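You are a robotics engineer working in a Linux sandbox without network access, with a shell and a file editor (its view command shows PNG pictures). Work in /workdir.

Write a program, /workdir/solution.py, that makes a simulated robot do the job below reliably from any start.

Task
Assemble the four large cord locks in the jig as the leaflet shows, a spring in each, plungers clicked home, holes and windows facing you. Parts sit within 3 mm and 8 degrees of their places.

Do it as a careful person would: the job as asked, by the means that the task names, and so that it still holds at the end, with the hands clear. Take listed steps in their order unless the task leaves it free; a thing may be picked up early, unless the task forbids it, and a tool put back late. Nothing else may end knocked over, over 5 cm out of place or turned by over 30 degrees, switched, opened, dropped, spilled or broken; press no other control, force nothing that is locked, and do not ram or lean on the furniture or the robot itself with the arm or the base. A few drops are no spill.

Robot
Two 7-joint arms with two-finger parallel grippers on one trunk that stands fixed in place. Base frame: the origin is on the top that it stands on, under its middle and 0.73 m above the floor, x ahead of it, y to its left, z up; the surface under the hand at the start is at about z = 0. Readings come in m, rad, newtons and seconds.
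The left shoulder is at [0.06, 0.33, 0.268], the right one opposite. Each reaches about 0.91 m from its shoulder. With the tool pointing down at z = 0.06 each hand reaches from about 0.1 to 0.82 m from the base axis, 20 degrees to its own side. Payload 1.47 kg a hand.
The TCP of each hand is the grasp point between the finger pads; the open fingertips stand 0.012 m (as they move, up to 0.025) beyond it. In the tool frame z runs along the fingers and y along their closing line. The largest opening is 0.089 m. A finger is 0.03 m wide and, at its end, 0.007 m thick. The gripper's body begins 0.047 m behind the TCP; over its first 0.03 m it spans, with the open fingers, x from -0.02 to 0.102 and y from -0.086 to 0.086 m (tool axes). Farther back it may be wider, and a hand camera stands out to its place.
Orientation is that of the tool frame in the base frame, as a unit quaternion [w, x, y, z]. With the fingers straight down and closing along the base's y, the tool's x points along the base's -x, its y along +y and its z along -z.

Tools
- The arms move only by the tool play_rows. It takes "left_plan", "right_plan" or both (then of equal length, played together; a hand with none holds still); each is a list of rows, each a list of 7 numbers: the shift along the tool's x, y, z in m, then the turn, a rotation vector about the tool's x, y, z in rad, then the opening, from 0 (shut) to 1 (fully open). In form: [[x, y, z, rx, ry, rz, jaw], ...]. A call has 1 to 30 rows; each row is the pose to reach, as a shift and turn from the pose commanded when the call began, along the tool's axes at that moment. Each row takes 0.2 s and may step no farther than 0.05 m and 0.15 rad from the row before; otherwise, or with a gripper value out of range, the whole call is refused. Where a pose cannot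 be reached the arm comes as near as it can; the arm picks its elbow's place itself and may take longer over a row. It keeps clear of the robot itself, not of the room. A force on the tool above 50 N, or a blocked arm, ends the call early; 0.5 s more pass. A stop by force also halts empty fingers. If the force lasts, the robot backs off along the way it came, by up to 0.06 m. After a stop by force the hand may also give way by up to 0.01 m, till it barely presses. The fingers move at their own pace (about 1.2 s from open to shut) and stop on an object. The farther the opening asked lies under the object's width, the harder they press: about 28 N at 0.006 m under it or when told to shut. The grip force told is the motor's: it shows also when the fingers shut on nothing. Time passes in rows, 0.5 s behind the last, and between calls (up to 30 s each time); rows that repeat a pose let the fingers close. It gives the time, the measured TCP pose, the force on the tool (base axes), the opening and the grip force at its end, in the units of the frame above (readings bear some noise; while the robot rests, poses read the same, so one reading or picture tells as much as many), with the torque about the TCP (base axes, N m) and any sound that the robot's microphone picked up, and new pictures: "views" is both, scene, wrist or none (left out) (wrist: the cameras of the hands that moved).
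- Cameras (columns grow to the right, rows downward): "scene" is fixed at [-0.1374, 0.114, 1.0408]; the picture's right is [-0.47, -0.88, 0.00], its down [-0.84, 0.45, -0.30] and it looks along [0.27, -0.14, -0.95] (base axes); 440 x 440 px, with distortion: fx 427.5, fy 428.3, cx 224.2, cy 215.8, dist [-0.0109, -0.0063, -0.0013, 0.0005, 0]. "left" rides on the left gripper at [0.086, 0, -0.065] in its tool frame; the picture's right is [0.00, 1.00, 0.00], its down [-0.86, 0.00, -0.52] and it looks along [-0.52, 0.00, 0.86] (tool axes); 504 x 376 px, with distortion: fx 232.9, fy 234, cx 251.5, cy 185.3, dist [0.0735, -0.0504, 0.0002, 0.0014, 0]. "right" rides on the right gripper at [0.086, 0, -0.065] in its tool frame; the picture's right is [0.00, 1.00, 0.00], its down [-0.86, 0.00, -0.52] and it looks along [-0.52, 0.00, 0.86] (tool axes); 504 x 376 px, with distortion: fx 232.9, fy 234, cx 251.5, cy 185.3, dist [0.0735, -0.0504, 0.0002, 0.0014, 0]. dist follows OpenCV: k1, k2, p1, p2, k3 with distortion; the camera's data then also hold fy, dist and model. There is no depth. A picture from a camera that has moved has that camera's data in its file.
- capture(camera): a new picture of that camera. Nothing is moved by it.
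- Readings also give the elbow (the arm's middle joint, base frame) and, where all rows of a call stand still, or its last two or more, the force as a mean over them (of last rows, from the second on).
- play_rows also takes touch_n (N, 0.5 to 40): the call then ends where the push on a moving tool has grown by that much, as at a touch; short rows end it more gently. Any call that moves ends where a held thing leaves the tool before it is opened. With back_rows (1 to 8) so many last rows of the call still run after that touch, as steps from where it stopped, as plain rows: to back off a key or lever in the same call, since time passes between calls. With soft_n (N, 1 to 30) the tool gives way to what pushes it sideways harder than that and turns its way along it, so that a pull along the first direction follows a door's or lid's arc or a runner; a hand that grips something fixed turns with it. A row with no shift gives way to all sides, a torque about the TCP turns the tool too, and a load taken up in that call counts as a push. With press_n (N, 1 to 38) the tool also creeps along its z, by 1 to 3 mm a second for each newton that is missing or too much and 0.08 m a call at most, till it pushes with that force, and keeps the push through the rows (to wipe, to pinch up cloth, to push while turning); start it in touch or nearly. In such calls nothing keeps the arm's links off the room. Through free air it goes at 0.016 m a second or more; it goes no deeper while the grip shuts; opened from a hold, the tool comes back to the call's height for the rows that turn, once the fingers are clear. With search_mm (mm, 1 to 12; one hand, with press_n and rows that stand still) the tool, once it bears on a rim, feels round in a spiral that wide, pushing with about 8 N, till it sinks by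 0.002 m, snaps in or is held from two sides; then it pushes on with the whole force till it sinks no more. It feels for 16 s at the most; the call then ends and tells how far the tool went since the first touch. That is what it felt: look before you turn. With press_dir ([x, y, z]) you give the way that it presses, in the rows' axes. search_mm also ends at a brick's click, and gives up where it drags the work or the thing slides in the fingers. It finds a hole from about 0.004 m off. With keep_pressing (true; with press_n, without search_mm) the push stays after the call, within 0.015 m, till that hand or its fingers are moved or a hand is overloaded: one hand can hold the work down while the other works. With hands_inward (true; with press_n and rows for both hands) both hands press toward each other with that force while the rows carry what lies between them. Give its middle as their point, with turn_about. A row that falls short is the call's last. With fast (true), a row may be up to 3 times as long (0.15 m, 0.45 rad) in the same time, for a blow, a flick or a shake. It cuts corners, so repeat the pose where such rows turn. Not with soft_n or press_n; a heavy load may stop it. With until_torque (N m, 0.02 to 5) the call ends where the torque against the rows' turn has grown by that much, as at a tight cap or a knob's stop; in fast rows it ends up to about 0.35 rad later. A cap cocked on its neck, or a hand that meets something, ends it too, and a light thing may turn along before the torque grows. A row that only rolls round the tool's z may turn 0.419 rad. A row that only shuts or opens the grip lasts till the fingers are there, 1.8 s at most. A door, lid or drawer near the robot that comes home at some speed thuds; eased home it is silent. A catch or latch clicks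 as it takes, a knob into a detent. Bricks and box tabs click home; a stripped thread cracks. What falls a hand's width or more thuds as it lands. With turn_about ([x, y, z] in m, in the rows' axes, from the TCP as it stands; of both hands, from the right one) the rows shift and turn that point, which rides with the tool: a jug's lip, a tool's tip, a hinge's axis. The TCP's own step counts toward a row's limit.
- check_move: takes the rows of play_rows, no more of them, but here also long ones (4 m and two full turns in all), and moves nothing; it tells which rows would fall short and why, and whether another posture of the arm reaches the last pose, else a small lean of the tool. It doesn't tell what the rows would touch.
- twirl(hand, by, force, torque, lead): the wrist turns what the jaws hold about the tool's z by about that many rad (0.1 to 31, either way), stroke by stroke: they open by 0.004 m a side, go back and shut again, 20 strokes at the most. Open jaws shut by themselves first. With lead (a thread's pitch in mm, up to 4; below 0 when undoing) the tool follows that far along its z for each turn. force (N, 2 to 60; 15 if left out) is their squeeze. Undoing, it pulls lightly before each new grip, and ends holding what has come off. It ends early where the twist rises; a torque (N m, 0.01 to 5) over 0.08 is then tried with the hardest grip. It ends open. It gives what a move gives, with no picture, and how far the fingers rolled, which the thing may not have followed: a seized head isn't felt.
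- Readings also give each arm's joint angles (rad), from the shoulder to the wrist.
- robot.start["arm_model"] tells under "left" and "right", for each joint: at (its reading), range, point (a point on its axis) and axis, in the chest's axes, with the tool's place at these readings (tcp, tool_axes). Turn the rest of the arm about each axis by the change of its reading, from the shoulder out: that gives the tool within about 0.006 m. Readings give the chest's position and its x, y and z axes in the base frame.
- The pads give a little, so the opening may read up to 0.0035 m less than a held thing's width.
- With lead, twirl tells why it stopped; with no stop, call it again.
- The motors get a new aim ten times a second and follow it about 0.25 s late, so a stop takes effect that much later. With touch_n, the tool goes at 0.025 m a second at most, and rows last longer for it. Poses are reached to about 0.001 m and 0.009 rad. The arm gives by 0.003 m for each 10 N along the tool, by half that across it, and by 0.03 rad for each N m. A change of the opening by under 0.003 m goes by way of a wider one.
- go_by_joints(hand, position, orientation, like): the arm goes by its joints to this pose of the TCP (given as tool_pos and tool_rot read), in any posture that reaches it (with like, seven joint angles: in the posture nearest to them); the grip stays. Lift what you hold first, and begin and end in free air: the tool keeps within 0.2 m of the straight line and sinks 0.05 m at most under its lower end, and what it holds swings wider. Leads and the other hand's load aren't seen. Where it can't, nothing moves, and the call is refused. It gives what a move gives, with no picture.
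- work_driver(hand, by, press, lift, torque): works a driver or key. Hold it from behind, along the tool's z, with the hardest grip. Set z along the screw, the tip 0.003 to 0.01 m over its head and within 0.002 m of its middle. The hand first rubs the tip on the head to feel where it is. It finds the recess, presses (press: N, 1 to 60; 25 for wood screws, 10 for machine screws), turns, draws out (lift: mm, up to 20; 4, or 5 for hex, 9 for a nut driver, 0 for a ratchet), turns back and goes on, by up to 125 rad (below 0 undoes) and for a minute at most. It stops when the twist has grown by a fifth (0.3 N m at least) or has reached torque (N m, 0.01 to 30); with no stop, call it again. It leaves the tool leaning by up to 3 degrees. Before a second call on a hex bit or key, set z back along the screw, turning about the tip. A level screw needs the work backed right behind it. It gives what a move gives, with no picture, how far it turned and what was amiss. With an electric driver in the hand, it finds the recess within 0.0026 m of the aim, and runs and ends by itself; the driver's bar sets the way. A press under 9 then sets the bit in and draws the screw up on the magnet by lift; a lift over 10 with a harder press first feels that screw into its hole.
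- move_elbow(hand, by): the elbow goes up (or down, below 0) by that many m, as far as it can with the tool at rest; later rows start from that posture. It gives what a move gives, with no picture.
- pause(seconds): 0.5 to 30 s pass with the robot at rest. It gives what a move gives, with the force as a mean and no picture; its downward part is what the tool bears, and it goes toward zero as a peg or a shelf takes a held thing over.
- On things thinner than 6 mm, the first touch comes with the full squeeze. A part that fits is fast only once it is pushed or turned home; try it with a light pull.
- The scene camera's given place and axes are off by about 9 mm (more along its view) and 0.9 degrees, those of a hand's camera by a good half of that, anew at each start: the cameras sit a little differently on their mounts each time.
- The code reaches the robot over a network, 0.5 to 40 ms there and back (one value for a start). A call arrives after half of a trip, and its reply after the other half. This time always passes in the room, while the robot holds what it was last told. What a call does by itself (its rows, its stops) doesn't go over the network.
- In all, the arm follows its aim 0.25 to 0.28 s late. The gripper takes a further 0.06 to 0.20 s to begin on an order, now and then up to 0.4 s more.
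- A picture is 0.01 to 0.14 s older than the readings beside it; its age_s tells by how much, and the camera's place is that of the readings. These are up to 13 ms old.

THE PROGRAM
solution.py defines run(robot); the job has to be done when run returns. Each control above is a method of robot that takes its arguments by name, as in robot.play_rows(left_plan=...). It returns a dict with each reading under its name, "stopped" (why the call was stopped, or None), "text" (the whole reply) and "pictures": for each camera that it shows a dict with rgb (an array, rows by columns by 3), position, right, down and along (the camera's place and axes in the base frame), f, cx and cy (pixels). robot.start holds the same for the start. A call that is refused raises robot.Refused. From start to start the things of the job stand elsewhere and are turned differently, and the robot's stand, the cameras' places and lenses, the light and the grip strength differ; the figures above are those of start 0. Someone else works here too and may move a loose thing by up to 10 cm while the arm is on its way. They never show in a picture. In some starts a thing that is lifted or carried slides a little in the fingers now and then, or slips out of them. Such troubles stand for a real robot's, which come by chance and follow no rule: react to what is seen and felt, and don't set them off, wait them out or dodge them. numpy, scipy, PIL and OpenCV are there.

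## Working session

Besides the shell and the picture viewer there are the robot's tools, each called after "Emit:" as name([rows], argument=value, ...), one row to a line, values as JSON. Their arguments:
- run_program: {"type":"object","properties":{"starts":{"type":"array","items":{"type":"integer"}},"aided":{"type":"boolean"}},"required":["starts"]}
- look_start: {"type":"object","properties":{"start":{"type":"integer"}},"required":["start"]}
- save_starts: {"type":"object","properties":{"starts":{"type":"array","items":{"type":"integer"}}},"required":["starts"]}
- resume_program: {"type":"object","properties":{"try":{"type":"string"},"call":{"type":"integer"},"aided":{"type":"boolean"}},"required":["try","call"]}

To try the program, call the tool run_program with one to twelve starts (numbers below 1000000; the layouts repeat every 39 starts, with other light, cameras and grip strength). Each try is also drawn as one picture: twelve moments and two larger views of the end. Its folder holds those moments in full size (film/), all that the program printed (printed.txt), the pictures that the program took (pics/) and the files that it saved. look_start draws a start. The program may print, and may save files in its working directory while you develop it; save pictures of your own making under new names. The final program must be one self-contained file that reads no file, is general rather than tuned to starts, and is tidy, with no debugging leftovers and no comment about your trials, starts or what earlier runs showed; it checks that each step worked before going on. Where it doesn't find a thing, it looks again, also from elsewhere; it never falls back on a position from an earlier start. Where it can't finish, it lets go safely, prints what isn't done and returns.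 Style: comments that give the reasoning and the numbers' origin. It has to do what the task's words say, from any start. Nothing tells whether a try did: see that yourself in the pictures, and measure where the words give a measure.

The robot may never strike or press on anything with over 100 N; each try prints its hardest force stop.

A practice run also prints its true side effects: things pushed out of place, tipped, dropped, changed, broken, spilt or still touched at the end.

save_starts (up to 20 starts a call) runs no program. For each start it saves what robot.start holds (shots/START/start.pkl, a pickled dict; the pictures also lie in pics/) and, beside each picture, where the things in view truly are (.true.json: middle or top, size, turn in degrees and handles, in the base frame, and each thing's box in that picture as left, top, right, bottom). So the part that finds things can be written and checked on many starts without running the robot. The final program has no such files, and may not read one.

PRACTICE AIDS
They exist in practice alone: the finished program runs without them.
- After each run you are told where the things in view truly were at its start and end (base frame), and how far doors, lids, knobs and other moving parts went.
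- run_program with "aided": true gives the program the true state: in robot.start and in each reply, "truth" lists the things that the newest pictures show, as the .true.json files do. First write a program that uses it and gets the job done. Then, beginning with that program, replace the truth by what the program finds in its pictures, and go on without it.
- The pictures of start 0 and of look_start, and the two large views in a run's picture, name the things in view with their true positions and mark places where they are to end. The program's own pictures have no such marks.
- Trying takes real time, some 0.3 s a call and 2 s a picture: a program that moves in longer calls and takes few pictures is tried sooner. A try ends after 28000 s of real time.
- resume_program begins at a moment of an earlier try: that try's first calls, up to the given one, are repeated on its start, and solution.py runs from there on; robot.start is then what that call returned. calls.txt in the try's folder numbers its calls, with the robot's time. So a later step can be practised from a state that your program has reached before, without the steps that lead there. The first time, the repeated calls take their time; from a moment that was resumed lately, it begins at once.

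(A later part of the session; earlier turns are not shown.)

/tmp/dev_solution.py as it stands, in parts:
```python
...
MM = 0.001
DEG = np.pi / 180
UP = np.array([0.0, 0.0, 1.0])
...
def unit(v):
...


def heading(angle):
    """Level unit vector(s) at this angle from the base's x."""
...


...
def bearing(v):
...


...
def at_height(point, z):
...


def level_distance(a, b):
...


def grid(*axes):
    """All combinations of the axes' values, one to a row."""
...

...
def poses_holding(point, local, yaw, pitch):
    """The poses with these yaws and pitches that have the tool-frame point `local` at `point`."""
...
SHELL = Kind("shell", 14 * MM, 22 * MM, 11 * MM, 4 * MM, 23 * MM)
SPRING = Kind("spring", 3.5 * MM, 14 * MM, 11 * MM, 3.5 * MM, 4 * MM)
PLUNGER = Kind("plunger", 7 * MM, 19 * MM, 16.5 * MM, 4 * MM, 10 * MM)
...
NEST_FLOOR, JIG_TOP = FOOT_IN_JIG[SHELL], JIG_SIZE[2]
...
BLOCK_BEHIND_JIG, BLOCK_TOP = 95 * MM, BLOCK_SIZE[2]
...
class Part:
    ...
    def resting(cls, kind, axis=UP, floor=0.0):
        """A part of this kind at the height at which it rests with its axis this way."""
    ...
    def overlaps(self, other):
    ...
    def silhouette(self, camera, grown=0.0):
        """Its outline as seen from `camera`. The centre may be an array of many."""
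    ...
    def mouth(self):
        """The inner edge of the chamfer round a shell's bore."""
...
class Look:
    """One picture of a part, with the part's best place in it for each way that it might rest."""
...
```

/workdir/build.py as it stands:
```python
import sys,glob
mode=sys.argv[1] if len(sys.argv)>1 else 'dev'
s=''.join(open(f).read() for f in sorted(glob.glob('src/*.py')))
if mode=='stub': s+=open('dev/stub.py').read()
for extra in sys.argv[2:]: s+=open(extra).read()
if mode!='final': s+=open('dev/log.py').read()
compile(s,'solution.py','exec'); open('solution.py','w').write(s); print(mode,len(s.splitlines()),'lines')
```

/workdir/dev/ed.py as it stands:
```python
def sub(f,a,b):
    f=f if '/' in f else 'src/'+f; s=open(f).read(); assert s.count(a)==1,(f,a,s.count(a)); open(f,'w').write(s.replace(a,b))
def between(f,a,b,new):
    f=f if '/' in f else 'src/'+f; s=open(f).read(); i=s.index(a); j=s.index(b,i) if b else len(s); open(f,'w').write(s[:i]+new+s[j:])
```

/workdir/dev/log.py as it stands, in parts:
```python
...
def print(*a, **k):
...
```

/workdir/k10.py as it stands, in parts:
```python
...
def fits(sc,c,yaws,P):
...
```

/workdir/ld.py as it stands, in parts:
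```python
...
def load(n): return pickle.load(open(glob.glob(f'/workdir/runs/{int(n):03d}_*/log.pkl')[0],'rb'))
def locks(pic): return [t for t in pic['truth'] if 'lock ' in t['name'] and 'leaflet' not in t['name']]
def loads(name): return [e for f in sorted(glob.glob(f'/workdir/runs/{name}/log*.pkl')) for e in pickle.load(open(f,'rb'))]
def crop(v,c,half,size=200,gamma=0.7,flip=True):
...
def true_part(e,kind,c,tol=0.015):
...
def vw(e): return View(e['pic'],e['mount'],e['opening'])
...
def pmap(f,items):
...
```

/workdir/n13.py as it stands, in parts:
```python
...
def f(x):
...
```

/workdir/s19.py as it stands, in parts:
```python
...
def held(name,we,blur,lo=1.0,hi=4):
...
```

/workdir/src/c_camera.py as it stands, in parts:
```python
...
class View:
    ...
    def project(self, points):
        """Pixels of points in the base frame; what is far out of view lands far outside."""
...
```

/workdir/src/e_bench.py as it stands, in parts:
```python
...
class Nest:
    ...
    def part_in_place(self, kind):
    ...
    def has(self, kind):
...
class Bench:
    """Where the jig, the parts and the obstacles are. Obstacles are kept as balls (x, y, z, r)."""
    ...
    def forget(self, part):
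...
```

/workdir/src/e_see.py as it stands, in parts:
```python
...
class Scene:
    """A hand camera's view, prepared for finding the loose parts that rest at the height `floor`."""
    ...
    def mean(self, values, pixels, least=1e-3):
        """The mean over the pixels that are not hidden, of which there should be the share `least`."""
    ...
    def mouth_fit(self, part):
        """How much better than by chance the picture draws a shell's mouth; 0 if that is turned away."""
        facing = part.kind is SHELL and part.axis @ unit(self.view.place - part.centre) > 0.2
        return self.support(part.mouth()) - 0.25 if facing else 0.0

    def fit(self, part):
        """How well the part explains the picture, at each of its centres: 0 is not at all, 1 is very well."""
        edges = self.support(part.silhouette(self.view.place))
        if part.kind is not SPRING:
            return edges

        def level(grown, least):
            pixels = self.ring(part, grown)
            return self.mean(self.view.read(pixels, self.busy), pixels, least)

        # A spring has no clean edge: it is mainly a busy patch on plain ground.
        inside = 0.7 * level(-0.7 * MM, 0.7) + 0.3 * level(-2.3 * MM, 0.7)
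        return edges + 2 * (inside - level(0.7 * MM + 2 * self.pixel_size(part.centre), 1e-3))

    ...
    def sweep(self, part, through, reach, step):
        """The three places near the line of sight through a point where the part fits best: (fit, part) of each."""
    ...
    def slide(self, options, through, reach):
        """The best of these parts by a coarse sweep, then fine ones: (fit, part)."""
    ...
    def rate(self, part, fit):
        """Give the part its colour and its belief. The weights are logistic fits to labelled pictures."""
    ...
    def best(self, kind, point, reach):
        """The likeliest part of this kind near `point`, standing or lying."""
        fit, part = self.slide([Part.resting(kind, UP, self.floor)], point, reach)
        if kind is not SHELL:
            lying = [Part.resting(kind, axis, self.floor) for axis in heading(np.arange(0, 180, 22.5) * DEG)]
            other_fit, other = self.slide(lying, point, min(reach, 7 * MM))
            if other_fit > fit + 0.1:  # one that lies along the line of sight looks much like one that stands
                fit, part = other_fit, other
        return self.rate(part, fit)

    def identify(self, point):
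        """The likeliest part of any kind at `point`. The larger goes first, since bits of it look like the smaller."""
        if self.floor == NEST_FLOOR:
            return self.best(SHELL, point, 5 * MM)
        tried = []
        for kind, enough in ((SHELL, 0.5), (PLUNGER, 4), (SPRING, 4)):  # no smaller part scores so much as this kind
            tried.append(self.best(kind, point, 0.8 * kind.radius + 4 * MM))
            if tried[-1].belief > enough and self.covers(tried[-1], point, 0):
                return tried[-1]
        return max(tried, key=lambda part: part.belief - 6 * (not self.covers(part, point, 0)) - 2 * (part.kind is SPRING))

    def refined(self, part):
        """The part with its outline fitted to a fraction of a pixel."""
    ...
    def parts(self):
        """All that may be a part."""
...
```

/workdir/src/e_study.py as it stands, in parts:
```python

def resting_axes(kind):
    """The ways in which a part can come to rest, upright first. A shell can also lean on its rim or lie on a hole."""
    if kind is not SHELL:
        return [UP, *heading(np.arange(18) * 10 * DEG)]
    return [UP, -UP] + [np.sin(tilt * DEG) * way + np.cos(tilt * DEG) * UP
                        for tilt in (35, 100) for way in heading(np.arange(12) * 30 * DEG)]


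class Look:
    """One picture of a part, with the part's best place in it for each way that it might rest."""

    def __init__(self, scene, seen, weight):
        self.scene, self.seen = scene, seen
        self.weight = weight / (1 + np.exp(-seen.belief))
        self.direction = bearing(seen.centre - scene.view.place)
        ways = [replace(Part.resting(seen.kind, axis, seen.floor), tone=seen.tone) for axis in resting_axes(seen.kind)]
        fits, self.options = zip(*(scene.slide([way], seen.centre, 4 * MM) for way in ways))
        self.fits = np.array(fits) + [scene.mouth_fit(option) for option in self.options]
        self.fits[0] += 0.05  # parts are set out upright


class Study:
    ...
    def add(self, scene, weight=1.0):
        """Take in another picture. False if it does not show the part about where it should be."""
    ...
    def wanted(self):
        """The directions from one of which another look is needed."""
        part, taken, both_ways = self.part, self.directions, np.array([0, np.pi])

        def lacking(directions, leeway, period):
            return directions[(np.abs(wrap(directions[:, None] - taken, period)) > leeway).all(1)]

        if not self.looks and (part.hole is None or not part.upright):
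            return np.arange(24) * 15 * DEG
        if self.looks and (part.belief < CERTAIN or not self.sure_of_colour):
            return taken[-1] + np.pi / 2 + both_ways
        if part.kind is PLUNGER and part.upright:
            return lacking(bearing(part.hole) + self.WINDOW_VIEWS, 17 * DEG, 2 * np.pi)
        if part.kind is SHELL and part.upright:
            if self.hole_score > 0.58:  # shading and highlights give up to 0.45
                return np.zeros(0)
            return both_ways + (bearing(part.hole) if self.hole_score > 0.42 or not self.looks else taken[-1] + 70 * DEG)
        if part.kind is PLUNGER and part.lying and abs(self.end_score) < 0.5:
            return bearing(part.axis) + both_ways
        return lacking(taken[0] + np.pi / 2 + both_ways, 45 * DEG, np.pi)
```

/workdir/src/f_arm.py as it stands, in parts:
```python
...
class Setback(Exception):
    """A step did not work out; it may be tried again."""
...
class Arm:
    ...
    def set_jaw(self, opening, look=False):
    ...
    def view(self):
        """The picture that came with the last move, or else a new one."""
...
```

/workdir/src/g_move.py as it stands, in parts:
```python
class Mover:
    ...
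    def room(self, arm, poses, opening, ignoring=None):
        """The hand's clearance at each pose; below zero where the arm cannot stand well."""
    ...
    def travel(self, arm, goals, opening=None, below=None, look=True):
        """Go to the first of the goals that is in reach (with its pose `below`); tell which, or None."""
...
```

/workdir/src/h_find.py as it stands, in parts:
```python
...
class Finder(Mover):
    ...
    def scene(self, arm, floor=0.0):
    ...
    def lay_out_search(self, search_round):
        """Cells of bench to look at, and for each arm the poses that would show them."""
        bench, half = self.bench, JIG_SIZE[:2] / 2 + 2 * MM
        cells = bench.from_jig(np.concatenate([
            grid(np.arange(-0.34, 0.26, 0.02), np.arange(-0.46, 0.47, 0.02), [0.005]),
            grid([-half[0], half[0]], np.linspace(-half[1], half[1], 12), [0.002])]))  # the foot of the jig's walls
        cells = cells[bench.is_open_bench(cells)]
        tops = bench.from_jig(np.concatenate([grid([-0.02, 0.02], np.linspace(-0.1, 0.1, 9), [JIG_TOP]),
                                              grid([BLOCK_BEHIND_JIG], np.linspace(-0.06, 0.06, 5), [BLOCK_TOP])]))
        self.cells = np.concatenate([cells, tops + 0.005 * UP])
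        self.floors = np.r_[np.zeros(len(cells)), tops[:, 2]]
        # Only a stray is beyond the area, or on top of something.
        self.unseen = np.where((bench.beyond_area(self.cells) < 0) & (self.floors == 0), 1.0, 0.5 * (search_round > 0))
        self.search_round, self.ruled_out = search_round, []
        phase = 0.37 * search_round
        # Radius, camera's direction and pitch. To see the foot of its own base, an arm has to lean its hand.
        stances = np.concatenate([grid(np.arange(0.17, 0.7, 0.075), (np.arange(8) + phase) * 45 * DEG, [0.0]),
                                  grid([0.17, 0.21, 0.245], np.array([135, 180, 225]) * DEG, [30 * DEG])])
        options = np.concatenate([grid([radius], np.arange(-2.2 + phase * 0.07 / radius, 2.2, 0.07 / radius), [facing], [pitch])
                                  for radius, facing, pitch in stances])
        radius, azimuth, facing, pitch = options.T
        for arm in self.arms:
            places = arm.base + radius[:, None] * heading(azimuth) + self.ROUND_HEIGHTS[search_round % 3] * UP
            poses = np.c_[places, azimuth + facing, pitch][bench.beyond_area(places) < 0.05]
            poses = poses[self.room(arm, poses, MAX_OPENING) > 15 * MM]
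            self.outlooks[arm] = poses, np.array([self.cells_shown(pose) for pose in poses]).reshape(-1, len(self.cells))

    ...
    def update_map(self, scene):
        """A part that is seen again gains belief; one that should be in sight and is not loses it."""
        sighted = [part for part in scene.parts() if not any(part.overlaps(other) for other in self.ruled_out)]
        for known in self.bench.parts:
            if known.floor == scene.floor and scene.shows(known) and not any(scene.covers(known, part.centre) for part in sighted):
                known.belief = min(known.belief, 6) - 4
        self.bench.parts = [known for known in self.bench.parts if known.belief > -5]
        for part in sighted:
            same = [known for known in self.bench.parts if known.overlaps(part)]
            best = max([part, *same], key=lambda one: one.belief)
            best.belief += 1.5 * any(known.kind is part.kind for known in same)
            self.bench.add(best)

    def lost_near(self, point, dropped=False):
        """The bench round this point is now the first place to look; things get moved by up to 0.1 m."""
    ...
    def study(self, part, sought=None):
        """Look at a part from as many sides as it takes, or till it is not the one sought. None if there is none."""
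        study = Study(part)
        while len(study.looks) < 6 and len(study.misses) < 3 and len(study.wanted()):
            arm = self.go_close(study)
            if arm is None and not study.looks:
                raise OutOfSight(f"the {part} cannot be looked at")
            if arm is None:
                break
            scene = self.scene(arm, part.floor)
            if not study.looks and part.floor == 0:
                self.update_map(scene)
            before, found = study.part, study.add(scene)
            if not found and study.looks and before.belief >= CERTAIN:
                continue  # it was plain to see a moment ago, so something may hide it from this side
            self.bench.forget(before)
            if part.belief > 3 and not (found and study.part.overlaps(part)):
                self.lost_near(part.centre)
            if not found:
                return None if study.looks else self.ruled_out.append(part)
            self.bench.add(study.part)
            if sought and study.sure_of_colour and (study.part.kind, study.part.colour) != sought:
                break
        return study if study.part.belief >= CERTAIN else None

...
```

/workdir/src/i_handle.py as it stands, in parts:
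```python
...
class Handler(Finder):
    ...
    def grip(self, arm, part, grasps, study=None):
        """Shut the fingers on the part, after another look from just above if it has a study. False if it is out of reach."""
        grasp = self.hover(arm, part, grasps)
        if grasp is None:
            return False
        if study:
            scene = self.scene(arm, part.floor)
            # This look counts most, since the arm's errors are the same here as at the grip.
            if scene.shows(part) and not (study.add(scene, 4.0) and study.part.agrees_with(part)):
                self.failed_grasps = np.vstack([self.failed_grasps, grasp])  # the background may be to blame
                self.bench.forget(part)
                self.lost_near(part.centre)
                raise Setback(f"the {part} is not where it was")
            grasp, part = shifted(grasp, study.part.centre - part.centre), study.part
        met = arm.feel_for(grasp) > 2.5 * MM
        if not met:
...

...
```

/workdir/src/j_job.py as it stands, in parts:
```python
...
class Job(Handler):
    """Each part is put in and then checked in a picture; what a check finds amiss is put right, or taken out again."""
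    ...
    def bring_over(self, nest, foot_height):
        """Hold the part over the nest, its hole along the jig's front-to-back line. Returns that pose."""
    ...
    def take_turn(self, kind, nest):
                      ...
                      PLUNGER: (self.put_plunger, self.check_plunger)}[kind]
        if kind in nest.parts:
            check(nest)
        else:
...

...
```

View /workdir/v/a.png

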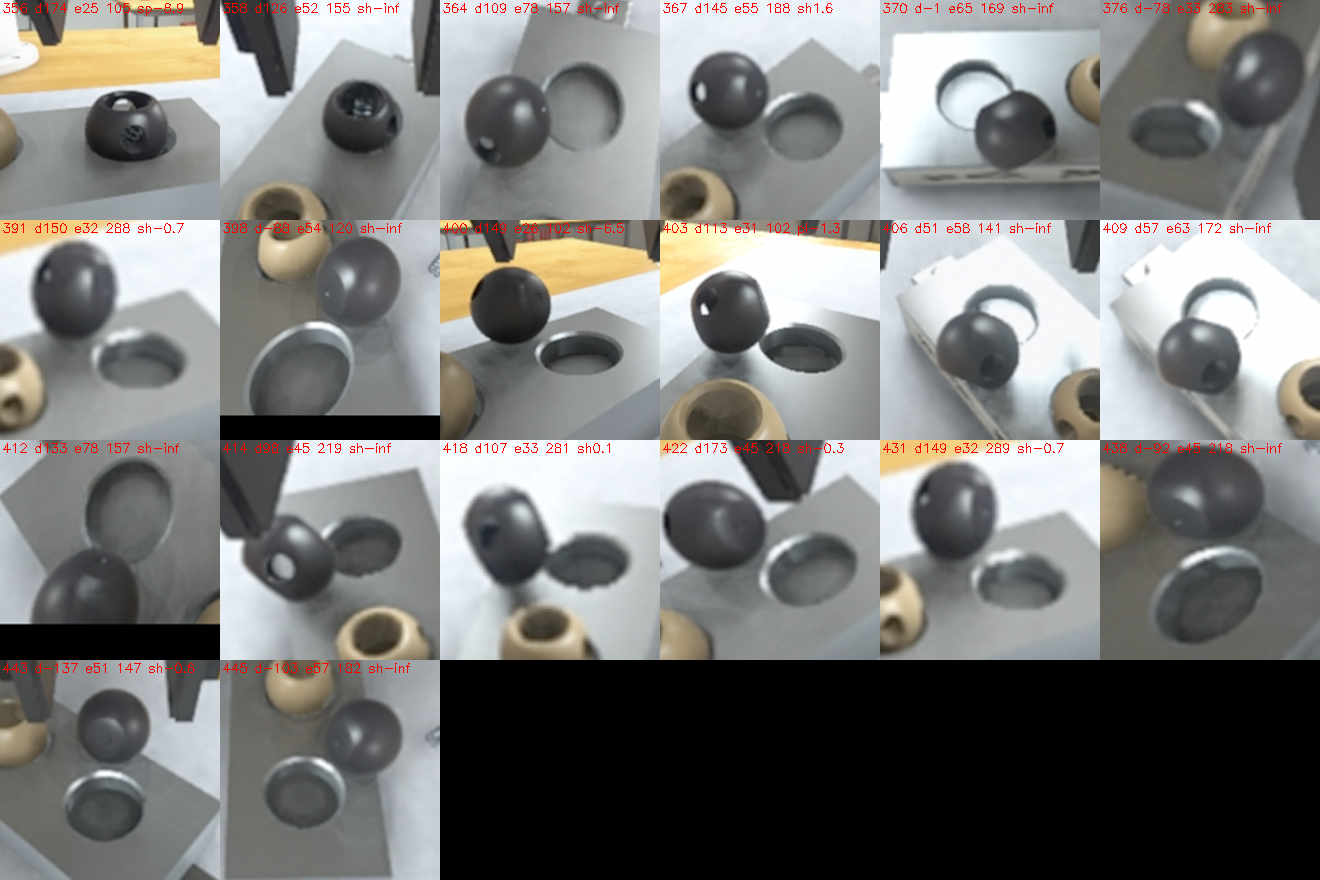

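```bash
cd /workdir; cat > n17.py <<'E'
from ld import *
run=sys.argv[1]; c=np.array([float(x) for x in sys.argv[2:4]]); a=int(sys.argv[4]); last=None
for e in loads(run):
    if e['n']<a: continue
    T=[(t['name'].split()[-1],t['centre'],t['tilt']) for t in locks(e['pic']) if level_distance(t['centre'],c)<0.04]
    if T and T!=last: print(e['n'],e['tag'].split('/')[-1],T); last=T
E
python n17.py 034_start210 0.255 0.44 440 | head; cat src/d_part.py; awk '/^[0-9]+ /{n=$1} n>=443 && n<=452' runs/034_start210/trace.txt | cut -c1-200
```

```text
440 look_somewhere_new [('shell', [0.244, 0.431, 0.038], 112)]
528 go_close [('shell', [0.263, 0.446, 0.028], 55)]
531 go_close [('shell', [0.264, 0.446, 0.028], 58)]


# ---------------------------------------------------------------- the parts' shapes

CERTAIN = 50.0  # the belief in a part that has been seen from close by, or handled


@dataclass(eq=False)
class Part:
    kind: Kind
    centre: np.ndarray
    axis: np.ndarray = field(default_factory=UP.copy)  # from its foot to its top
    hole: np.ndarray | None = None                      # along the cord hole or window, either way
    belief: float = 0.0                                 # log-odds that it is really there
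    floor: float = 0.0                                  # the height of what it rests on
    tone: float = 0.0                                   # above 0 for beige, below for black

    @classmethod
    def resting(cls, kind, axis=UP, floor=0.0):
        """A part of this kind at the height at which it rests with its axis this way."""
        along, across = abs(axis[2]), np.hypot(*axis[:2])
        height = along * kind.height / 2 + across * (SHELL_FLAT if kind is SHELL else kind.radius)
        if kind is SHELL and along < kind.height / 2 / kind.radius:
            height = kind.radius
        return cls(kind, (floor + height) * UP, axis, floor=floor)

    def __str__(self):
        return f"{self.colour} {self.kind.name}"

    @property
    def colour(self):
        return "steel" if self.kind is SPRING else "beige" if self.tone > 0 else "black"

    @property
    def ground(self):
        """The height of the surface round it."""
        return JIG_TOP if self.floor == NEST_FLOOR else self.floor

    @property
    def tilt(self):
        return angle_between(self.axis, UP)

    @property
    def upright(self):
        return self.tilt < 15 * DEG

    @property
    def lying(self):
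        return abs(self.axis[2]) < 0.5

    def overlaps(self, other):
        return level_distance(self.centre, other.centre) < max(self.kind.radius, other.kind.radius, 7 * MM) + 3 * MM

    def agrees_with(self, other):
        return (str(self) == str(other) and level_distance(self.centre, other.centre) < 4 * MM
                and angle_between(self.axis, other.axis * (np.sign(self.axis @ other.axis) if self.kind is SPRING else 1)) < 35 * DEG)

    def moved(self, place, axes):
        """This part, given in a frame with that origin and those axes, in the outer frame."""
        return replace(self, centre=place + axes @ self.centre, axis=axes @ self.axis,
                       hole=None if self.hole is None else axes @ self.hole)

    def spot(self, height):
        """The point of its axis that lies this far above its foot."""
        return self.centre + (height - self.kind.height / 2) * self.axis

    @property
    def grip_spot(self):
        return self.centre + (0 if self.lying else self.kind.grip_height - self.kind.height / 2) * UP

    def balls(self):
        radius, height = self.kind.radius, self.kind.height
        heights = [height / 2] if self.kind is SHELL else np.linspace(radius / 2, height - radius / 2, 4)
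        return np.array([[*self.spot(h), radius] for h in heights])

    def silhouette(self, camera, grown=0.0):
        """Its outline as seen from `camera`. The centre may be an array of many."""
        sight = unit(camera - self.centre)
        side = unit(np.cross(self.axis, sight) + 1e-9)
        radius, half = self.kind.radius - 0.15 * MM + grown, self.kind.height / 2
        if self.kind is SHELL:  # a ball with two flats
            sine = radius / np.linalg.norm(camera - self.centre, axis=-1, keepdims=True)
            rim = arc(sine * sight, side, np.cross(sight, side), 32)
            rise = unit(rim) @ self.axis[:, None]
            kept = np.clip(rise, -half / radius, half / radius)
            ball = kept * self.axis + np.sqrt(1 - kept ** 2) * unit(unit(rim) - rise * self.axis)
            return self.centre[..., None, None, :] + radius * ball
        foot, top = self.spot(-grown), self.spot(2 * half + grown - (self.kind is PLUNGER) * MM)  # its cap is domed
        side, near = radius * side, radius * np.cross(side, self.axis) * np.sign(sight @ self.axis[:, None] + 1e-9)
        return np.concatenate([arc(top, side, -near, 8, np.pi), arc(foot, side, near, 8, np.pi),
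                               line(foot + side, top + side, 6), line(foot - side, top - side, 6)], -3)

    def mouth(self):
        """The inner edge of the chamfer round a shell's bore."""
        side = 7.2 * MM * unit(np.cross(self.axis, [1, 2, 3]))
        return arc(self.spot(20.7 * MM), side, np.cross(self.axis, side), 20)

    def hole_edges(self, holes):
        """The edge of the cord hole or window at the end of each of these directions, and its outward normals."""
        sideways, up, _ = heading(np.linspace(0, 2 * np.pi, 25)).T
        if self.kind is SHELL:  # round, 3.2 mm above the ball's centre
            sideways, up = 4.2 * sideways, 3.2 + 4.2 * up
            out = np.sqrt(13.9 ** 2 - sideways ** 2 - up ** 2)
        else:  # square above and rounded below, in a flat
            sideways, up = np.clip(5 * sideways, -4.15, 4.15), np.clip(5 * up - 2.2, -6.8, 2.1)
            out = np.minimum(5.8, np.sqrt(6.85 ** 2 - sideways ** 2))
        frames = np.stack([holes, np.cross(self.axis, holes), np.broadcast_to(self.axis, holes.shape)], -2)
        edges = strokes(np.c_[out, sideways, up] @ frames) * MM
        normals = edges.mean(-2) if self.kind is SHELL else edges.mean(-2) - (edges.mean(-2) @ self.axis)[..., None] * self.axis
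        return self.centre + edges, unit(normals)
443 [2158+4.7] do/attempt/take_turn/fetch/move_into_open/pick/grip/hover t1060 l 9 [248.2 434.4  81.6] [-140.    7.] o 0.0357 g 0.0 F [0.7, -0.4, -0.7] 
     #152 shell [0.244, 0.431, 0.038] y-45 t112 
       add seen black shell [241.2 430.   35. ] b11.6 -> black shell [243.  431.7  35. ] b50.0 axis[-0. -0. -1.] hs0.00 es0.00
Setback: the black shell is not where it was.
445 [2164+5.2] do/attempt/take_turn/fetch/find/look_somewhere_new t1064 l 12 [278.2 441.9 109.7] [-91.1   0.2] o 0.0883 g 0.0 F [0.7, -0.4, -0.2] 
     #153  
       update_map blpl-0 stsp22 blsh-4 bepl-3 blpl-2 stsp0 stsp-1 stsp-4 stsp24 bepl28 bepl25 stsp-4 blpl40 blpl37 stsp26 stsp31 blpl-0
446 [2171+4.9] do/attempt/take_turn/fetch/find/look_somewhere_new/raise_elbow move_elbow  [[-0.0309, 0.2154, 0.5281], [0.0397, -0.3545, 0.5642]] t: 1066.2 left_tool_pos: [0.2781, 0.4418, 0.1097] left_
448 [2176+6.3] do/attempt/take_turn/fetch/find/look_somewhere_new t1068 l 9 [304.5 305.2 110. ] [-78.9   0.1] o 0.0883 g 0.1 F [0.1, 0.6, 0.5] 
     #154  
       update_map blpl-0 stsp22 blsh-4 bepl-3 blpl-2 stsp-4 stsp24 bepl25 blpl40 stsp26 stsp31 blpl-0 bepl30 blpl38
449 [2183+3.2] do/attempt/take_turn/fetch/find/look_somewhere_new/raise_elbow move_elbow  [[-0.0802, 0.224, 0.5111], [0.0397, -0.3545, 0.5642]] t: 1071.0 left_tool_pos: [0.3044, 0.3052, 0.1101] left_t
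451 [2187+6.2] do/attempt/take_turn/fetch/find/look_somewhere_new t1074 l 12 [237.8 498.9 110.4] [-29.5   0. ] o 0.0883 g 0.1 F [0.9, 0.2, 0.2] 
     #155  
       update_map blpl-0 stsp22 bepl-3 blpl-2 stsp-4 stsp24 bepl25 blpl-4 bepl30 blpl38 blpl41 stsp28 stsp33
452 [2194+3.9] do/attempt/take_turn/fetch/find/look_somewhere_new/raise_elbow move_elbow  [[-0.0068, 0.2062, 0.5293], [0.0397, -0.3545, 0.5642]] t: 1076.1 left_tool_pos: [0.2377, 0.4987, 0.1102] left_
```

```bash
cd /workdir; cat > n18.py <<'E'
# all close looks at shells with truth: save compact records for tilt studies
from ld import *
def work(r):
    o=[]; L=loads(r)
    for i,e in enumerate(L):
        p=e['part']
        if e['cam']=='scene' or e['mount'] is None or not p or p['kind']!='shell' or e['held']: continue
        if e['tag'].split('/')[-1] not in ('go_close','hover'): continue
        t=true_part(e,'shell',p['centre'],0.02)
        if t: o.append((r,i,e['n'],t['tilt'],t['centre'],t['yaw'],sorted(t.keys()) if t['tilt']>5 else None))
    return o
if __name__=='__main__':
    R=[f.split('/')[1] for f in sorted(glob.glob('runs/0[23]*_start*')) if glob.glob(f+'/log*.pkl')]
    A=sum(pmap(work,R),[]); pickle.dump(A,open('shl.pkl','wb'))
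    print(len(R),len(A))
    import collections
    print(collections.Counter((a[0],a[3],tuple(a[4])) for a in A if a[3]>5)); print([a[6] for a in A if a[6]][:1])
E
time python n18.py; python n15.py 034_start154 0.265 0.095 0.026 200 250 0.025
```

```text
83 1306
Counter({('024_start54', 180, (0.167, 0.523, 0.011)): 3, ('034_start154', 37, (0.362, 0.189, 0.013)): 3, ('034_start210', 112, (0.244, 0.431, 0.038)): 3})
[['centre', 'foot_top_z', 'name', 'size', 'tilt', 'yaw']]
real	0m5.898s
user	0m2.289s
sys	0m5.404s
```

View /workdir/v/a.png

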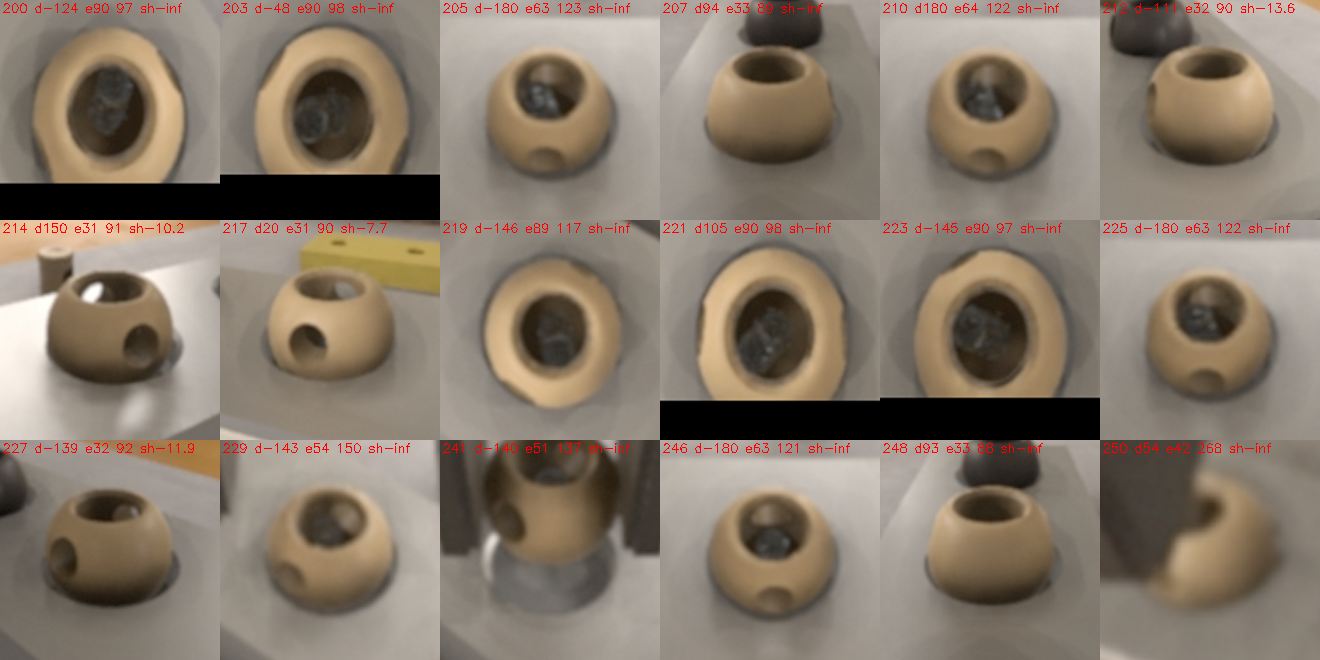

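```bash
cd /workdir; cat > n19.py <<'E'
from ld import *
run=sys.argv[1]; c=np.array([float(x) for x in sys.argv[2:5]]); floor=float(sys.argv[5]); ns=[int(x) for x in sys.argv[6:]]; ims=[]
for e in loads(run):
    if e['n'] in ns:
        v=vw(e); sc=Scene(v,Bench(*e['jig']),floor); seen=sc.best(SHELL,c,0.006); l=Look(sc,seen,1); o=np.argsort(-l.fits)[:3]
        t=true_part(e,'shell',c)
        print(e['n'],t['centre'],f'b{seen.belief:.1f} up {l.fits[0]:.2f} mouth {sc.mouth_fit(l.options[0]):.2f} {(l.options[0].centre*1000).round(1)}',[(l.options[k].axis.round(1).tolist(),round(l.fits[k],2),round(sc.mouth_fit(l.options[k]),2)) for k in o])
        for k in (0,o[0]):
            half=0.022; im=crop(v,c,half,300,flip=False); p0=v.project(c); h=half*v.focal[0]/np.linalg.norm(c-v.place)
            for pts in (l.options[k].silhouette(v.place),l.options[k].mouth()):
                for q in v.project(pts.mean(-2)): cv2.circle(im,tuple(((q-p0+h)/(2*h)*299).round().astype(int).tolist()),1,(0,0,255),-1)
            ims.append(np.ascontiguousarray(im[::-1,::-1]))
while len(ims)%4: ims.append(ims[0]*0)
cv2.imwrite('v/a.png',np.vstack([np.hstack(ims[i:i+4]) for i in range(0,len(ims),4)]))
E
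python n19.py 034_start154 0.265 0.095 0.026 0.015 205 207 246 248; cat src/d_outline.py; grep -n "def support" -A22 src/c_camera.py
```

```text
205 [0.265, 0.094, 0.026] b4.1 up 0.70 mouth -0.03 [266.8  93.8  26. ] [([0.9, -0.5, -0.2], np.float64(0.77), np.float64(0.07)), ([-0.6, 0.0, 0.8], np.float64(0.77), np.float64(0.05)), ([0.3, -0.5, 0.8], np.float64(0.74), np.float64(0.02))]
207 [0.265, 0.094, 0.026] b3.2 up 0.61 mouth -0.03 [265.   92.3  26. ] [([-0.5, 0.9, -0.2], np.float64(0.63), 0.0), ([0.9, 0.5, -0.2], np.float64(0.63), 0.0), ([0.5, 0.9, -0.2], np.float64(0.63), 0.0)]
246 [0.265, 0.095, 0.026] b5.7 up 0.79 mouth 0.04 [266.8  94.4  26. ] [([0.3, 0.5, 0.8], np.float64(0.84), np.float64(0.08)), ([0.0, 0.0, 1.0], np.float64(0.79), np.float64(0.04)), ([0.5, -0.3, 0.8], np.float64(0.78), np.float64(0.01))]
248 [0.265, 0.095, 0.026] b3.8 up 0.57 mouth -0.09 [265.   92.2  26. ] [([0.5, -0.3, 0.8], np.float64(0.62), np.float64(0.04)), ([-0.0, -0.0, -1.0], np.float64(0.61), 0.0), ([-0.6, 0.0, 0.8], np.float64(0.6), np.float64(0.0))]


# ---------------------------------------------------------------- fitting outlines

def strokes(points):
    """An outline is a list of short strokes, each a pair of points."""
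    return np.stack([points[..., :-1, :], points[..., 1:, :]], -2)


def line(start, end, count):
    return strokes(np.linspace(start, end, count + 1, axis=-2))


def polygon(corners, count):
    return np.concatenate([line(a, b, count) for a, b in zip(corners, np.roll(corners, -1, axis=0))])


def arc(centre, first, second, count, extent=2 * np.pi):
    """From the first radius vector round by way of the second; the strokes' middles lie on the circle."""
    cos, sin = heading(np.linspace(0, extent, count + 1)).T[:2, :, None] / np.cos(extent / count / 2)
    return strokes(centre[..., None, :] + cos * first[..., None, :] + sin * second[..., None, :])


def fit_outlines(trace, start, spread, reaches):
    """Adjust parameters till outlines lie on the pictures' edges (robust Gauss-Newton).

    trace(parameters) gives a list of (view, pixels, normals); `spread` is how far each parameter
    may be expected to be from `start`; each round seeks the edges within one of the `reaches` (px).
    """
    x, spread = np.array(start, float), np.array(spread, float)
    for reach in reaches:
        traces, steps = trace(x), np.arange(-reach, reach + 0.1, 0.25)
        profiles = np.concatenate([view.support(pixels[:, None] + steps[:, None] * normals[:, None], normals[:, None], 0.7)
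                                   for view, pixels, normals in traces])
        best = np.argmax(profiles * np.exp(-0.5 * (steps / reach) ** 2), axis=1)
        crest = np.maximum(profiles - 0.6 * profiles[np.arange(len(best)), best, None], 0)
        crest *= np.abs(steps - steps[best, None]) < 1.3
        gaps = crest @ steps / (crest.sum(1) + 1e-9)
        strength = np.maximum(profiles[np.arange(len(best)), best], 0) ** 2
        pixels, normals = (np.concatenate([one[i] for one in traces]) for i in (1, 2))
        slopes = np.column_stack([((np.concatenate([one[1] for one in trace(x + 0.01 * change)]) - pixels) * normals).sum(1) / 0.01
                                  for change in np.diag(spread)])
        step = np.zeros(len(x))
        for _ in range(4):
            weights = strength / (1 + ((gaps - slopes @ step) / (0.35 * reach)) ** 2)
            step = np.linalg.solve(slopes.T * weights @ slopes + np.eye(len(x)),
                                   slopes.T * weights @ gaps - (x - start) / spread)
        x = x + step * spread
    return x
92:    def support(self, pixels, normals, blur):
93-        """How well the picture's edges agree with these: 1 on such an edge, -1 across one, else 0."""
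94-        if blur not in self.fields:  # at double size, or interpolation would favour whole pixels
95-            large = cv2.resize(self.logs, None, fx=2, fy=2, interpolation=cv2.INTER_CUBIC)
96-            self.fields[blur] = edge_field(large, 2 * blur, 0.008 / blur)
97-        field, (x, y) = self.read(2 * pixels + 0.5, self.fields[blur]), np.moveaxis(normals, -1, 0)
98-        return (field[..., 0] * (x * x - y * y) + field[..., 1] * 2 * x * y) * self.in_frame(pixels, 2)
99-
100-
101-def would_see(poses, opening, point):
102-    """From which of these poses is the point well inside the hand camera's picture, past the fingers?"""
103-    local = ((point - poses[:, :3])[:, None] @ tool_axes(poses))[:, 0]
104-    ray = (local - MOUNT_PLACE) @ MOUNT_AXES
105-    framed = (np.abs(ray[:, :2]) < ray[:, 2:] * [0.9, 0.65]).all(1)  # the edges are at 1.08 and 0.8
106-    return framed & ~crosses_boxes(MOUNT_PLACE, local, hand_boxes(opening)[:FINGER_BOXES])
107-
108-
109-def camera_places(poses):
110-    return poses[:, :3] + tool_axes(poses) @ MOUNT_PLACE
```

View /workdir/v/a.png

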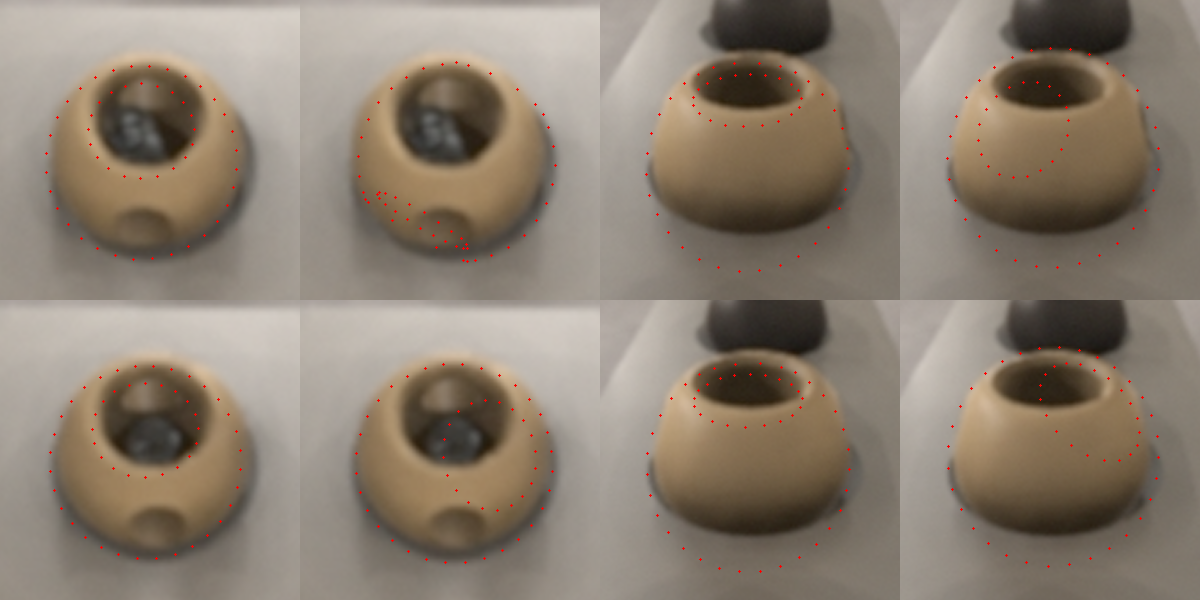

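```bash
cd /workdir; cat > n20.py <<'E'
# shell looks: position error and tilt margins
from ld import *
import collections
A=pickle.load(open('shl.pkl','rb')); by=collections.defaultdict(list)
for a in A: by[a[0]].append(a)
def work(r):
    L=loads(r); o=[]
    for k,(_,i,n,tilt,c,yaw,_) in enumerate(by[r]):
        if tilt<5 and k%STEP and r!='034_start154': continue
        e=L[i]; last=[x for x in L if x['cam']==e['cam']][-1]; e['mount']=last['mount']; c=np.array(c)
        floor=0.0 if c[2]<0.02 else NEST_FLOOR if c[2]<0.031 else JIG_TOP
        v=vw(e); sc=Scene(v,Bench(*L[-1]['jig']),floor); t=time.time(); seen=sc.best(SHELL,e['part']['centre'],0.005 if floor==NEST_FLOOR else 0.015)
        l=Look(sc,seen,1); t=time.time()-t; up=sc.refined(l.options[0]); k=1+np.argmax(l.fits[1:])
        o.append((r,n,tilt,floor,seen.belief,level_distance(up.centre,c),l.fits[0]-l.fits[k],l.options[k].tilt/DEG,sc.mouth_fit(l.options[0]),t,seen.tone,sc.mouth_fit(l.options[k]),bearing(l.options[k].axis)/DEG))
    return o
STEP=3
if __name__=='__main__':
    R=sum(pmap(work,list(by)),[]); pickle.dump(R,open(sys.argv[1],'wb'))
    for fl in (0,NEST_FLOOR):
      for col in (1,-1):
        U=np.array([x[4:10] for x in R if x[2]<5 and x[3]==fl and np.sign(x[10])==col and x[4]>-3])
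        print(fl,col,len(U),'belief',np.percentile(U[:,0],[1,10,50]).round(1),'err',(np.percentile(U[:,1],[50,90,99])*1e3).round(1),'margin',np.percentile(U[:,2],[0,1,5,50]).round(2),(U[:,2]<0).sum(),'mouth',np.percentile(U[:,4],[1,10,50]).round(2),'t',U[:,5].mean().round(2))
    print('lost',sum(x[4]<=-3 for x in R))
    for x in R:
        if x[2]>5: print(x[0],x[1],x[2],'margin %.2f tilt %.0f mouth %.2f az %.0f'%(x[6],x[7],x[11],x[12]))
E
time python n20.py /tmp/s0.pkl
```

```text
0 1 121 belief [0.3 3.6 7.7] err [ 1.4  2.7 11.5] margin [-0.38 -0.19  0.01  0.46] 6 mouth [-0.1   0.28  0.43] t 0.49
0 -1 134 belief [ 6.5  9.4 12.3] err [1.6 2.6 3.6] margin [-0.07  0.13  0.22  0.45] 1 mouth [0.09 0.21 0.4 ] t 0.53
0.015 1 101 belief [1.9 4.4 8.1] err [1.5 2.8 4.2] margin [-0.08 -0.06 -0.03  0.33] 6 mouth [-0.04  0.05  0.3 ] t 0.46
0.015 -1 120 belief [ 6.1  9.  12.7] err [1.4 2.4 3.4] margin [0.07 0.08 0.13 0.3 ] 0 mouth [0.07 0.11 0.27] t 0.48
lost 2
024_start54 179 180 margin -0.20 tilt 180 mouth 0.00 az -180
024_start54 182 180 margin -0.03 tilt 180 mouth 0.00 az -180
024_start54 184 180 margin 0.14 tilt 180 mouth 0.00 az -180
034_start154 281 37 margin -0.45 tilt 35 mouth 0.00 az -150
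034_start154 284 37 margin -0.52 tilt 35 mouth 0.38 az -150
034_start154 287 37 margin -0.61 tilt 35 mouth 0.39 az -150
034_start210 403 112 margin -0.07 tilt 100 mouth 0.00 az -150
034_start210 406 112 margin -0.39 tilt 180 mouth 0.00 az -180
034_start210 443 112 margin -0.20 tilt 180 mouth 0.00 az -180
real	3m14.449s
user	5m37.842s
sys	0m9.629s
```

```bash
cd /workdir; python - <<'E'
import sys; sys.path.insert(0,'dev')
from ed import *
sub('e_see.py','''        facing = part.kind is SHELL and part.axis @ unit(self.view.place - part.centre) > 0.2
''','''        facing = part.kind is SHELL and np.mean(unit(self.view.place - part.centre) @ part.axis) > 0.2
''')
sub('e_see.py','''        if part.kind is not SPRING:
            return edges

        def level''','''        if part.kind is not SPRING:
            return edges + self.mouth_fit(part)

        def level''')
between('e_study.py','def resting_axes(kind):','class Look:','''def resting_axes(kind):
    """The ways in which a part can come to rest, upright first. A shell can also lean on its rim or lie on its side."""
    if kind is not SHELL:
        return [UP, *heading(np.arange(18) * 10 * DEG)]
    return [UP, -UP] + [np.sin(tilt) * way + np.cos(tilt) * UP for tilt in np.arange(37, 130, 12) * DEG
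                        for way in heading(np.linspace(0, 2 * np.pi, round(30 * np.sin(tilt)), endpoint=False))]


''')
sub('e_study.py','''        fits, self.options = zip(*(scene.slide([way], seen.centre, 4 * MM) for way in ways))
        self.fits = np.array(fits) + [scene.mouth_fit(option) for option in self.options]
''','''        found = [scene.slide([way], seen.centre, 4 * MM) for way in (ways[:2] if seen.kind is SHELL else ways)]
        if seen.kind is SHELL:  # whichever way it leans, it is the same ball
            _, ball = scene.slide([Part.resting(SHELL, unit(seen.centre - scene.view.place), seen.floor)], seen.centre, 4 * MM)
            found += [scene.sweep(way, ball.centre, 1.5 * MM, 0.75 * MM)[0] for way in ways[2:]]
        self.fits, self.options = np.array([fit for fit, _ in found]), [part for _, part in found]
''')
E
grep -n "def between" -A8 dev/ed.py; sed -n 1,30p src/e_study.py; time python n20.py /tmp/s1.pkl
```

```text
3:def between(f,a,b,new):
4-    f=f if '/' in f else 'src/'+f; s=open(f).read(); i=s.index(a); j=s.index(b,i) if b else len(s); open(f,'w').write(s[:i]+new+s[j:])


def resting_axes(kind):
    """The ways in which a part can come to rest, upright first. A shell can also lean on its rim or lie on its side."""
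    if kind is not SHELL:
        return [UP, *heading(np.arange(18) * 10 * DEG)]
    return [UP, -UP] + [np.sin(tilt) * way + np.cos(tilt) * UP for tilt in np.arange(37, 130, 12) * DEG
                        for way in heading(np.linspace(0, 2 * np.pi, round(30 * np.sin(tilt)), endpoint=False))]


class Look:
    """One picture of a part, with the part's best place in it for each way that it might rest."""

    def __init__(self, scene, seen, weight):
        self.scene, self.seen = scene, seen
        self.weight = weight / (1 + np.exp(-seen.belief))
        self.direction = bearing(seen.centre - scene.view.place)
        ways = [replace(Part.resting(seen.kind, axis, seen.floor), tone=seen.tone) for axis in resting_axes(seen.kind)]
        found = [scene.slide([way], seen.centre, 4 * MM) for way in (ways[:2] if seen.kind is SHELL else ways)]
        if seen.kind is SHELL:  # whichever way it leans, it is the same ball
            _, ball = scene.slide([Part.resting(SHELL, unit(seen.centre - scene.view.place), seen.floor)], seen.centre, 4 * MM)
            found += [scene.sweep(way, ball.centre, 1.5 * MM, 0.75 * MM)[0] for way in ways[2:]]
        self.fits, self.options = np.array([fit for fit, _ in found]), [part for _, part in found]
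        self.fits[0] += 0.05  # parts are set out upright


class Study:
    """Close looks at one part from several sides, and what they say together."""

    # A plunger's window is seen best from a little aside: head-on, reflections inside it mislead. Light from one
0 1 121 belief [-0.   2.3  7.1] err [1.4 2.6 3.3] margin [0.07 0.11 0.26 0.44] 0 mouth [0.33 0.42 0.52] t 0.64
0 -1 134 belief [ 5.4  8.8 12. ] err [1.6 2.7 3.7] margin [-0.04  0.11  0.19  0.45] 1 mouth [0.18 0.28 0.43] t 0.72
0.015 1 101 belief [0.7 3.7 7.3] err [1.3 2.5 4.2] margin [0.07 0.09 0.16 0.38] 0 mouth [0.34 0.4  0.49] t 0.59
0.015 -1 120 belief [ 4.9  8.5 11.8] err [1.5 2.6 3.8] margin [0.06 0.08 0.13 0.33] 0 mouth [0.2  0.25 0.34] t 0.62
lost 5
024_start54 179 180 margin -0.13 tilt 180 mouth 0.00 az -180
024_start54 182 180 margin 0.04 tilt 180 mouth 0.00 az -180
024_start54 184 180 margin 0.09 tilt 121 mouth 0.34 az 55
034_start154 281 37 margin -0.12 tilt 37 mouth 0.00 az -140
034_start154 284 37 margin -0.64 tilt 37 mouth 0.58 az -140
034_start154 287 37 margin -0.21 tilt 37 mouth 0.48 az -140
034_start210 403 112 margin -0.19 tilt 61 mouth 0.16 az 14
034_start210 406 112 margin -0.01 tilt 85 mouth 0.30 az -168
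034_start210 443 112 margin -0.36 tilt 61 mouth 0.30 az 28
real	3m48.878s
user	6m29.920s
sys	0m9.839s
```

```bash
cd /workdir; python - <<'E'
from ld import *
A=pickle.load(open('/tmp/s0.pkl','rb')); B=pickle.load(open('/tmp/s1.pkl','rb'))
for a,b in zip(A,B):
    if b[4]<0.5 or a[4]<0.5 or b[2]>5: print(a[:4],'%.1f %.1f'%(a[4],b[4]),'err %.1f %.1f'%(a[5]*1e3,b[5]*1e3),'tone %.2f'%b[10],'mouth %.2f'%b[8])
E
```

```text
('024_start54', 179, 180, 0.0) 9.4 -5.5 err 1.0 4.4 tone -0.26 mouth 0.44
('024_start54', 182, 180, 0.0) 8.7 7.5 err 0.9 0.9 tone -0.26 mouth 0.02
('024_start54', 184, 180, 0.0) 7.9 7.1 err 0.9 1.2 tone -0.31 mouth 0.16
('027_start129', 42, 0, 0.0) 0.2 2.3 err 2.2 1.2 tone 0.44 mouth 0.61
('028_start123', 116, 0, 0.0) -0.9 0.2 err 13.2 2.3 tone 0.32 mouth 0.38
('028_start128', 37, 0, 0.0) 0.4 3.9 err 17.9 2.7 tone 0.22 mouth 0.52
('028_start133', 43, 0, 0.0) 1.0 -0.1 err 1.5 1.9 tone 0.51 mouth 0.57
('030_start142', 556, 1, 0.015) -inf -inf err 28.8 32.6 tone 0.00 mouth -0.03
('034_start154', 281, 37, 0.0) -1.5 -5.5 err 4.9 8.7 tone 0.60 mouth 0.15
('034_start154', 284, 37, 0.0) 5.3 4.3 err 0.9 0.9 tone 0.54 mouth -0.21
('034_start154', 287, 37, 0.0) 9.4 5.3 err 2.1 4.8 tone 0.38 mouth 0.43
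('034_start154', 653, 0, 0.015) -inf -inf err 22.7 27.2 tone 0.00 mouth 0.25
('034_start191', 41, 0, 0.0) 2.6 -0.3 err 0.9 1.5 tone 0.46 mouth 0.55
('034_start210', 403, 112, np.float64(0.024)) 4.9 4.2 err 5.5 5.5 tone -0.43 mouth -0.07
('034_start210', 406, 112, np.float64(0.024)) 8.0 -5.3 err 2.2 8.9 tone -0.07 mouth 0.30
('034_start210', 443, 112, np.float64(0.024)) 11.5 3.2 err 3.0 3.0 tone -0.33 mouth -0.04
```

```bash
cd /workdir; python - <<'E'
import sys; sys.path.insert(0,'dev')
from ed import *
between('e_see.py','''        fit, part = self.slide([Part.resting(kind, UP, self.floor)], point, reach)
        if kind is not SHELL:''','''    def identify''','''        if kind is SHELL:  # by its outline alone, with the mouth turned away, since that may be anywhere
            fit, part = self.slide([Part.resting(kind, -UP, self.floor)], point, reach)
            return self.rate(replace(part, axis=UP), fit)
        fit, part = self.slide([Part.resting(kind, UP, self.floor)], point, reach)
        lying = [Part.resting(kind, axis, self.floor) for axis in heading(np.arange(0, 180, 22.5) * DEG)]
        other_fit, other = self.slide(lying, point, min(reach, 7 * MM))
        if other_fit > fit + 0.1:  # one that lies along the line of sight looks much like one that stands
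            fit, part = other_fit, other
        return self.rate(part, fit)

''')
sub('e_study.py','''        if part.kind is PLUNGER and part.lying and abs''','''        if part.kind is SHELL:  # its mouth may be on any side, or underneath
            return lacking(taken[0] + np.array([90, 180, 270]) * DEG, 45 * DEG, 2 * np.pi)
        if part.kind is PLUNGER and part.lying and abs''')
sub('i_handle.py','''                self.bench.forget(part)
                self.lost_near(part.centre)
                raise Setback(f"the {part} is not where it was")''','''                raise Setback(f"the {part} is not as it was")''')
sub('h_find.py','''                self.lost_near(part.centre)
''','''                self.lost_near(part.centre, dropped=part.floor > 0)
''')
sub('h_find.py','''                                              grid([BLOCK_BEHIND_JIG], np.linspace(-0.06, 0.06, 5), [BLOCK_TOP])]))
        self.cells = np.concatenate([cells, tops + 0.005 * UP])
        self.floors = np.r_[np.zeros(len(cells)), tops[:, 2]]
''','''                                              grid([BLOCK_BEHIND_JIG], np.linspace(-0.06, 0.06, 5), [BLOCK_TOP])]))
        nests = [at_height(nest.centre, JIG_TOP) for nest in bench.nests]
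        self.cells = np.concatenate([cells, np.concatenate([tops, nests]) + 0.005 * UP])
        self.floors = np.r_[np.zeros(len(cells)), tops[:, 2], np.full(len(nests), NEST_FLOOR)]
''')
sub('h_find.py','''        sighted = [part for part in scene.parts() if not any(part.overlaps(other) for other in self.ruled_out)]
''','''        not_loose = self.ruled_out + [part for nest in self.bench.nests for part in nest.parts.values()]
        sighted = [part for part in scene.parts() if not any(part.overlaps(other) for other in not_loose)]
''')
sub('h_find.py','''        # Only a stray is beyond the area, or on top of something.''','''        # Only a stray is beyond the area, on top of something or in a nest.''')
sub('j_job.py','''        if kind in nest.parts:
            check(nest)''','''        has_stray = any(part.belief > 0 and part.overlaps(nest.part_in_place(SHELL)) for part in self.bench.parts)
        if kind in nest.parts or kind is SHELL and has_stray:
            check(nest)''')
E
cat > dev/x_tilt.py <<'E'
LIMIT = 1500
_put_shell = Job.put_shell; DROPPED = set()
def put_shell(self, nest):
    if nest.number in DROPPED: return _put_shell(self, nest)
    DROPPED.add(nest.number); arm = self.main
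    rng = np.random.default_rng(int(abs(self.robot.start['pictures']['left']['rgb'].astype(int).sum())) + nest.number)
    over = self.bring_over(nest, JIG_TOP + 28 * MM)
    spot = at_height(nest.centre, 0.066) + (self.bench.axes @ [rng.choice([0, 0.006, 0.012, -0.02, -0.06]), 0, 0])
    poses = poses_holding(spot, arm.held.centre, np.full(4, over[3]), rng.permutation([50, 40, -30, -45]) * DEG)
    poses = poses[self.room(arm, poses, 0.04) > 4 * MM]
    self.travel(arm, poses, look=False)
    arm.set_jaw(0.04)
Job.put_shell = put_shell
_assemble = Job.assemble
def assemble(self):
    self.bench.nests[2].has = self.bench.nests[3].has = lambda kind: True
    for n in self.bench.nests[:2]: n.has = (lambda n: lambda kind: kind is not SHELL or Nest.has(n, kind))(n)
    return _assemble(self)
Job.assemble = assemble
E
python build.py dev dev/x_tilt.py; grep -n "def candidates" -B2 -A10 src/e_see.py | head -5
```

```text
dev 2249 lines
223-        return (np.linalg.norm(np.cross(part.balls()[:, :3] - point, sight), axis=1) < part.kind.radius + margin).any()
224-
225:    def candidates(self):
226-        """Points over the floor, at a part's height, where something stands out; the plainest first."""
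227-        view, near = self.view, np.clip(np.log2(self.scale / 900) / 1.5, 0, 1)
```

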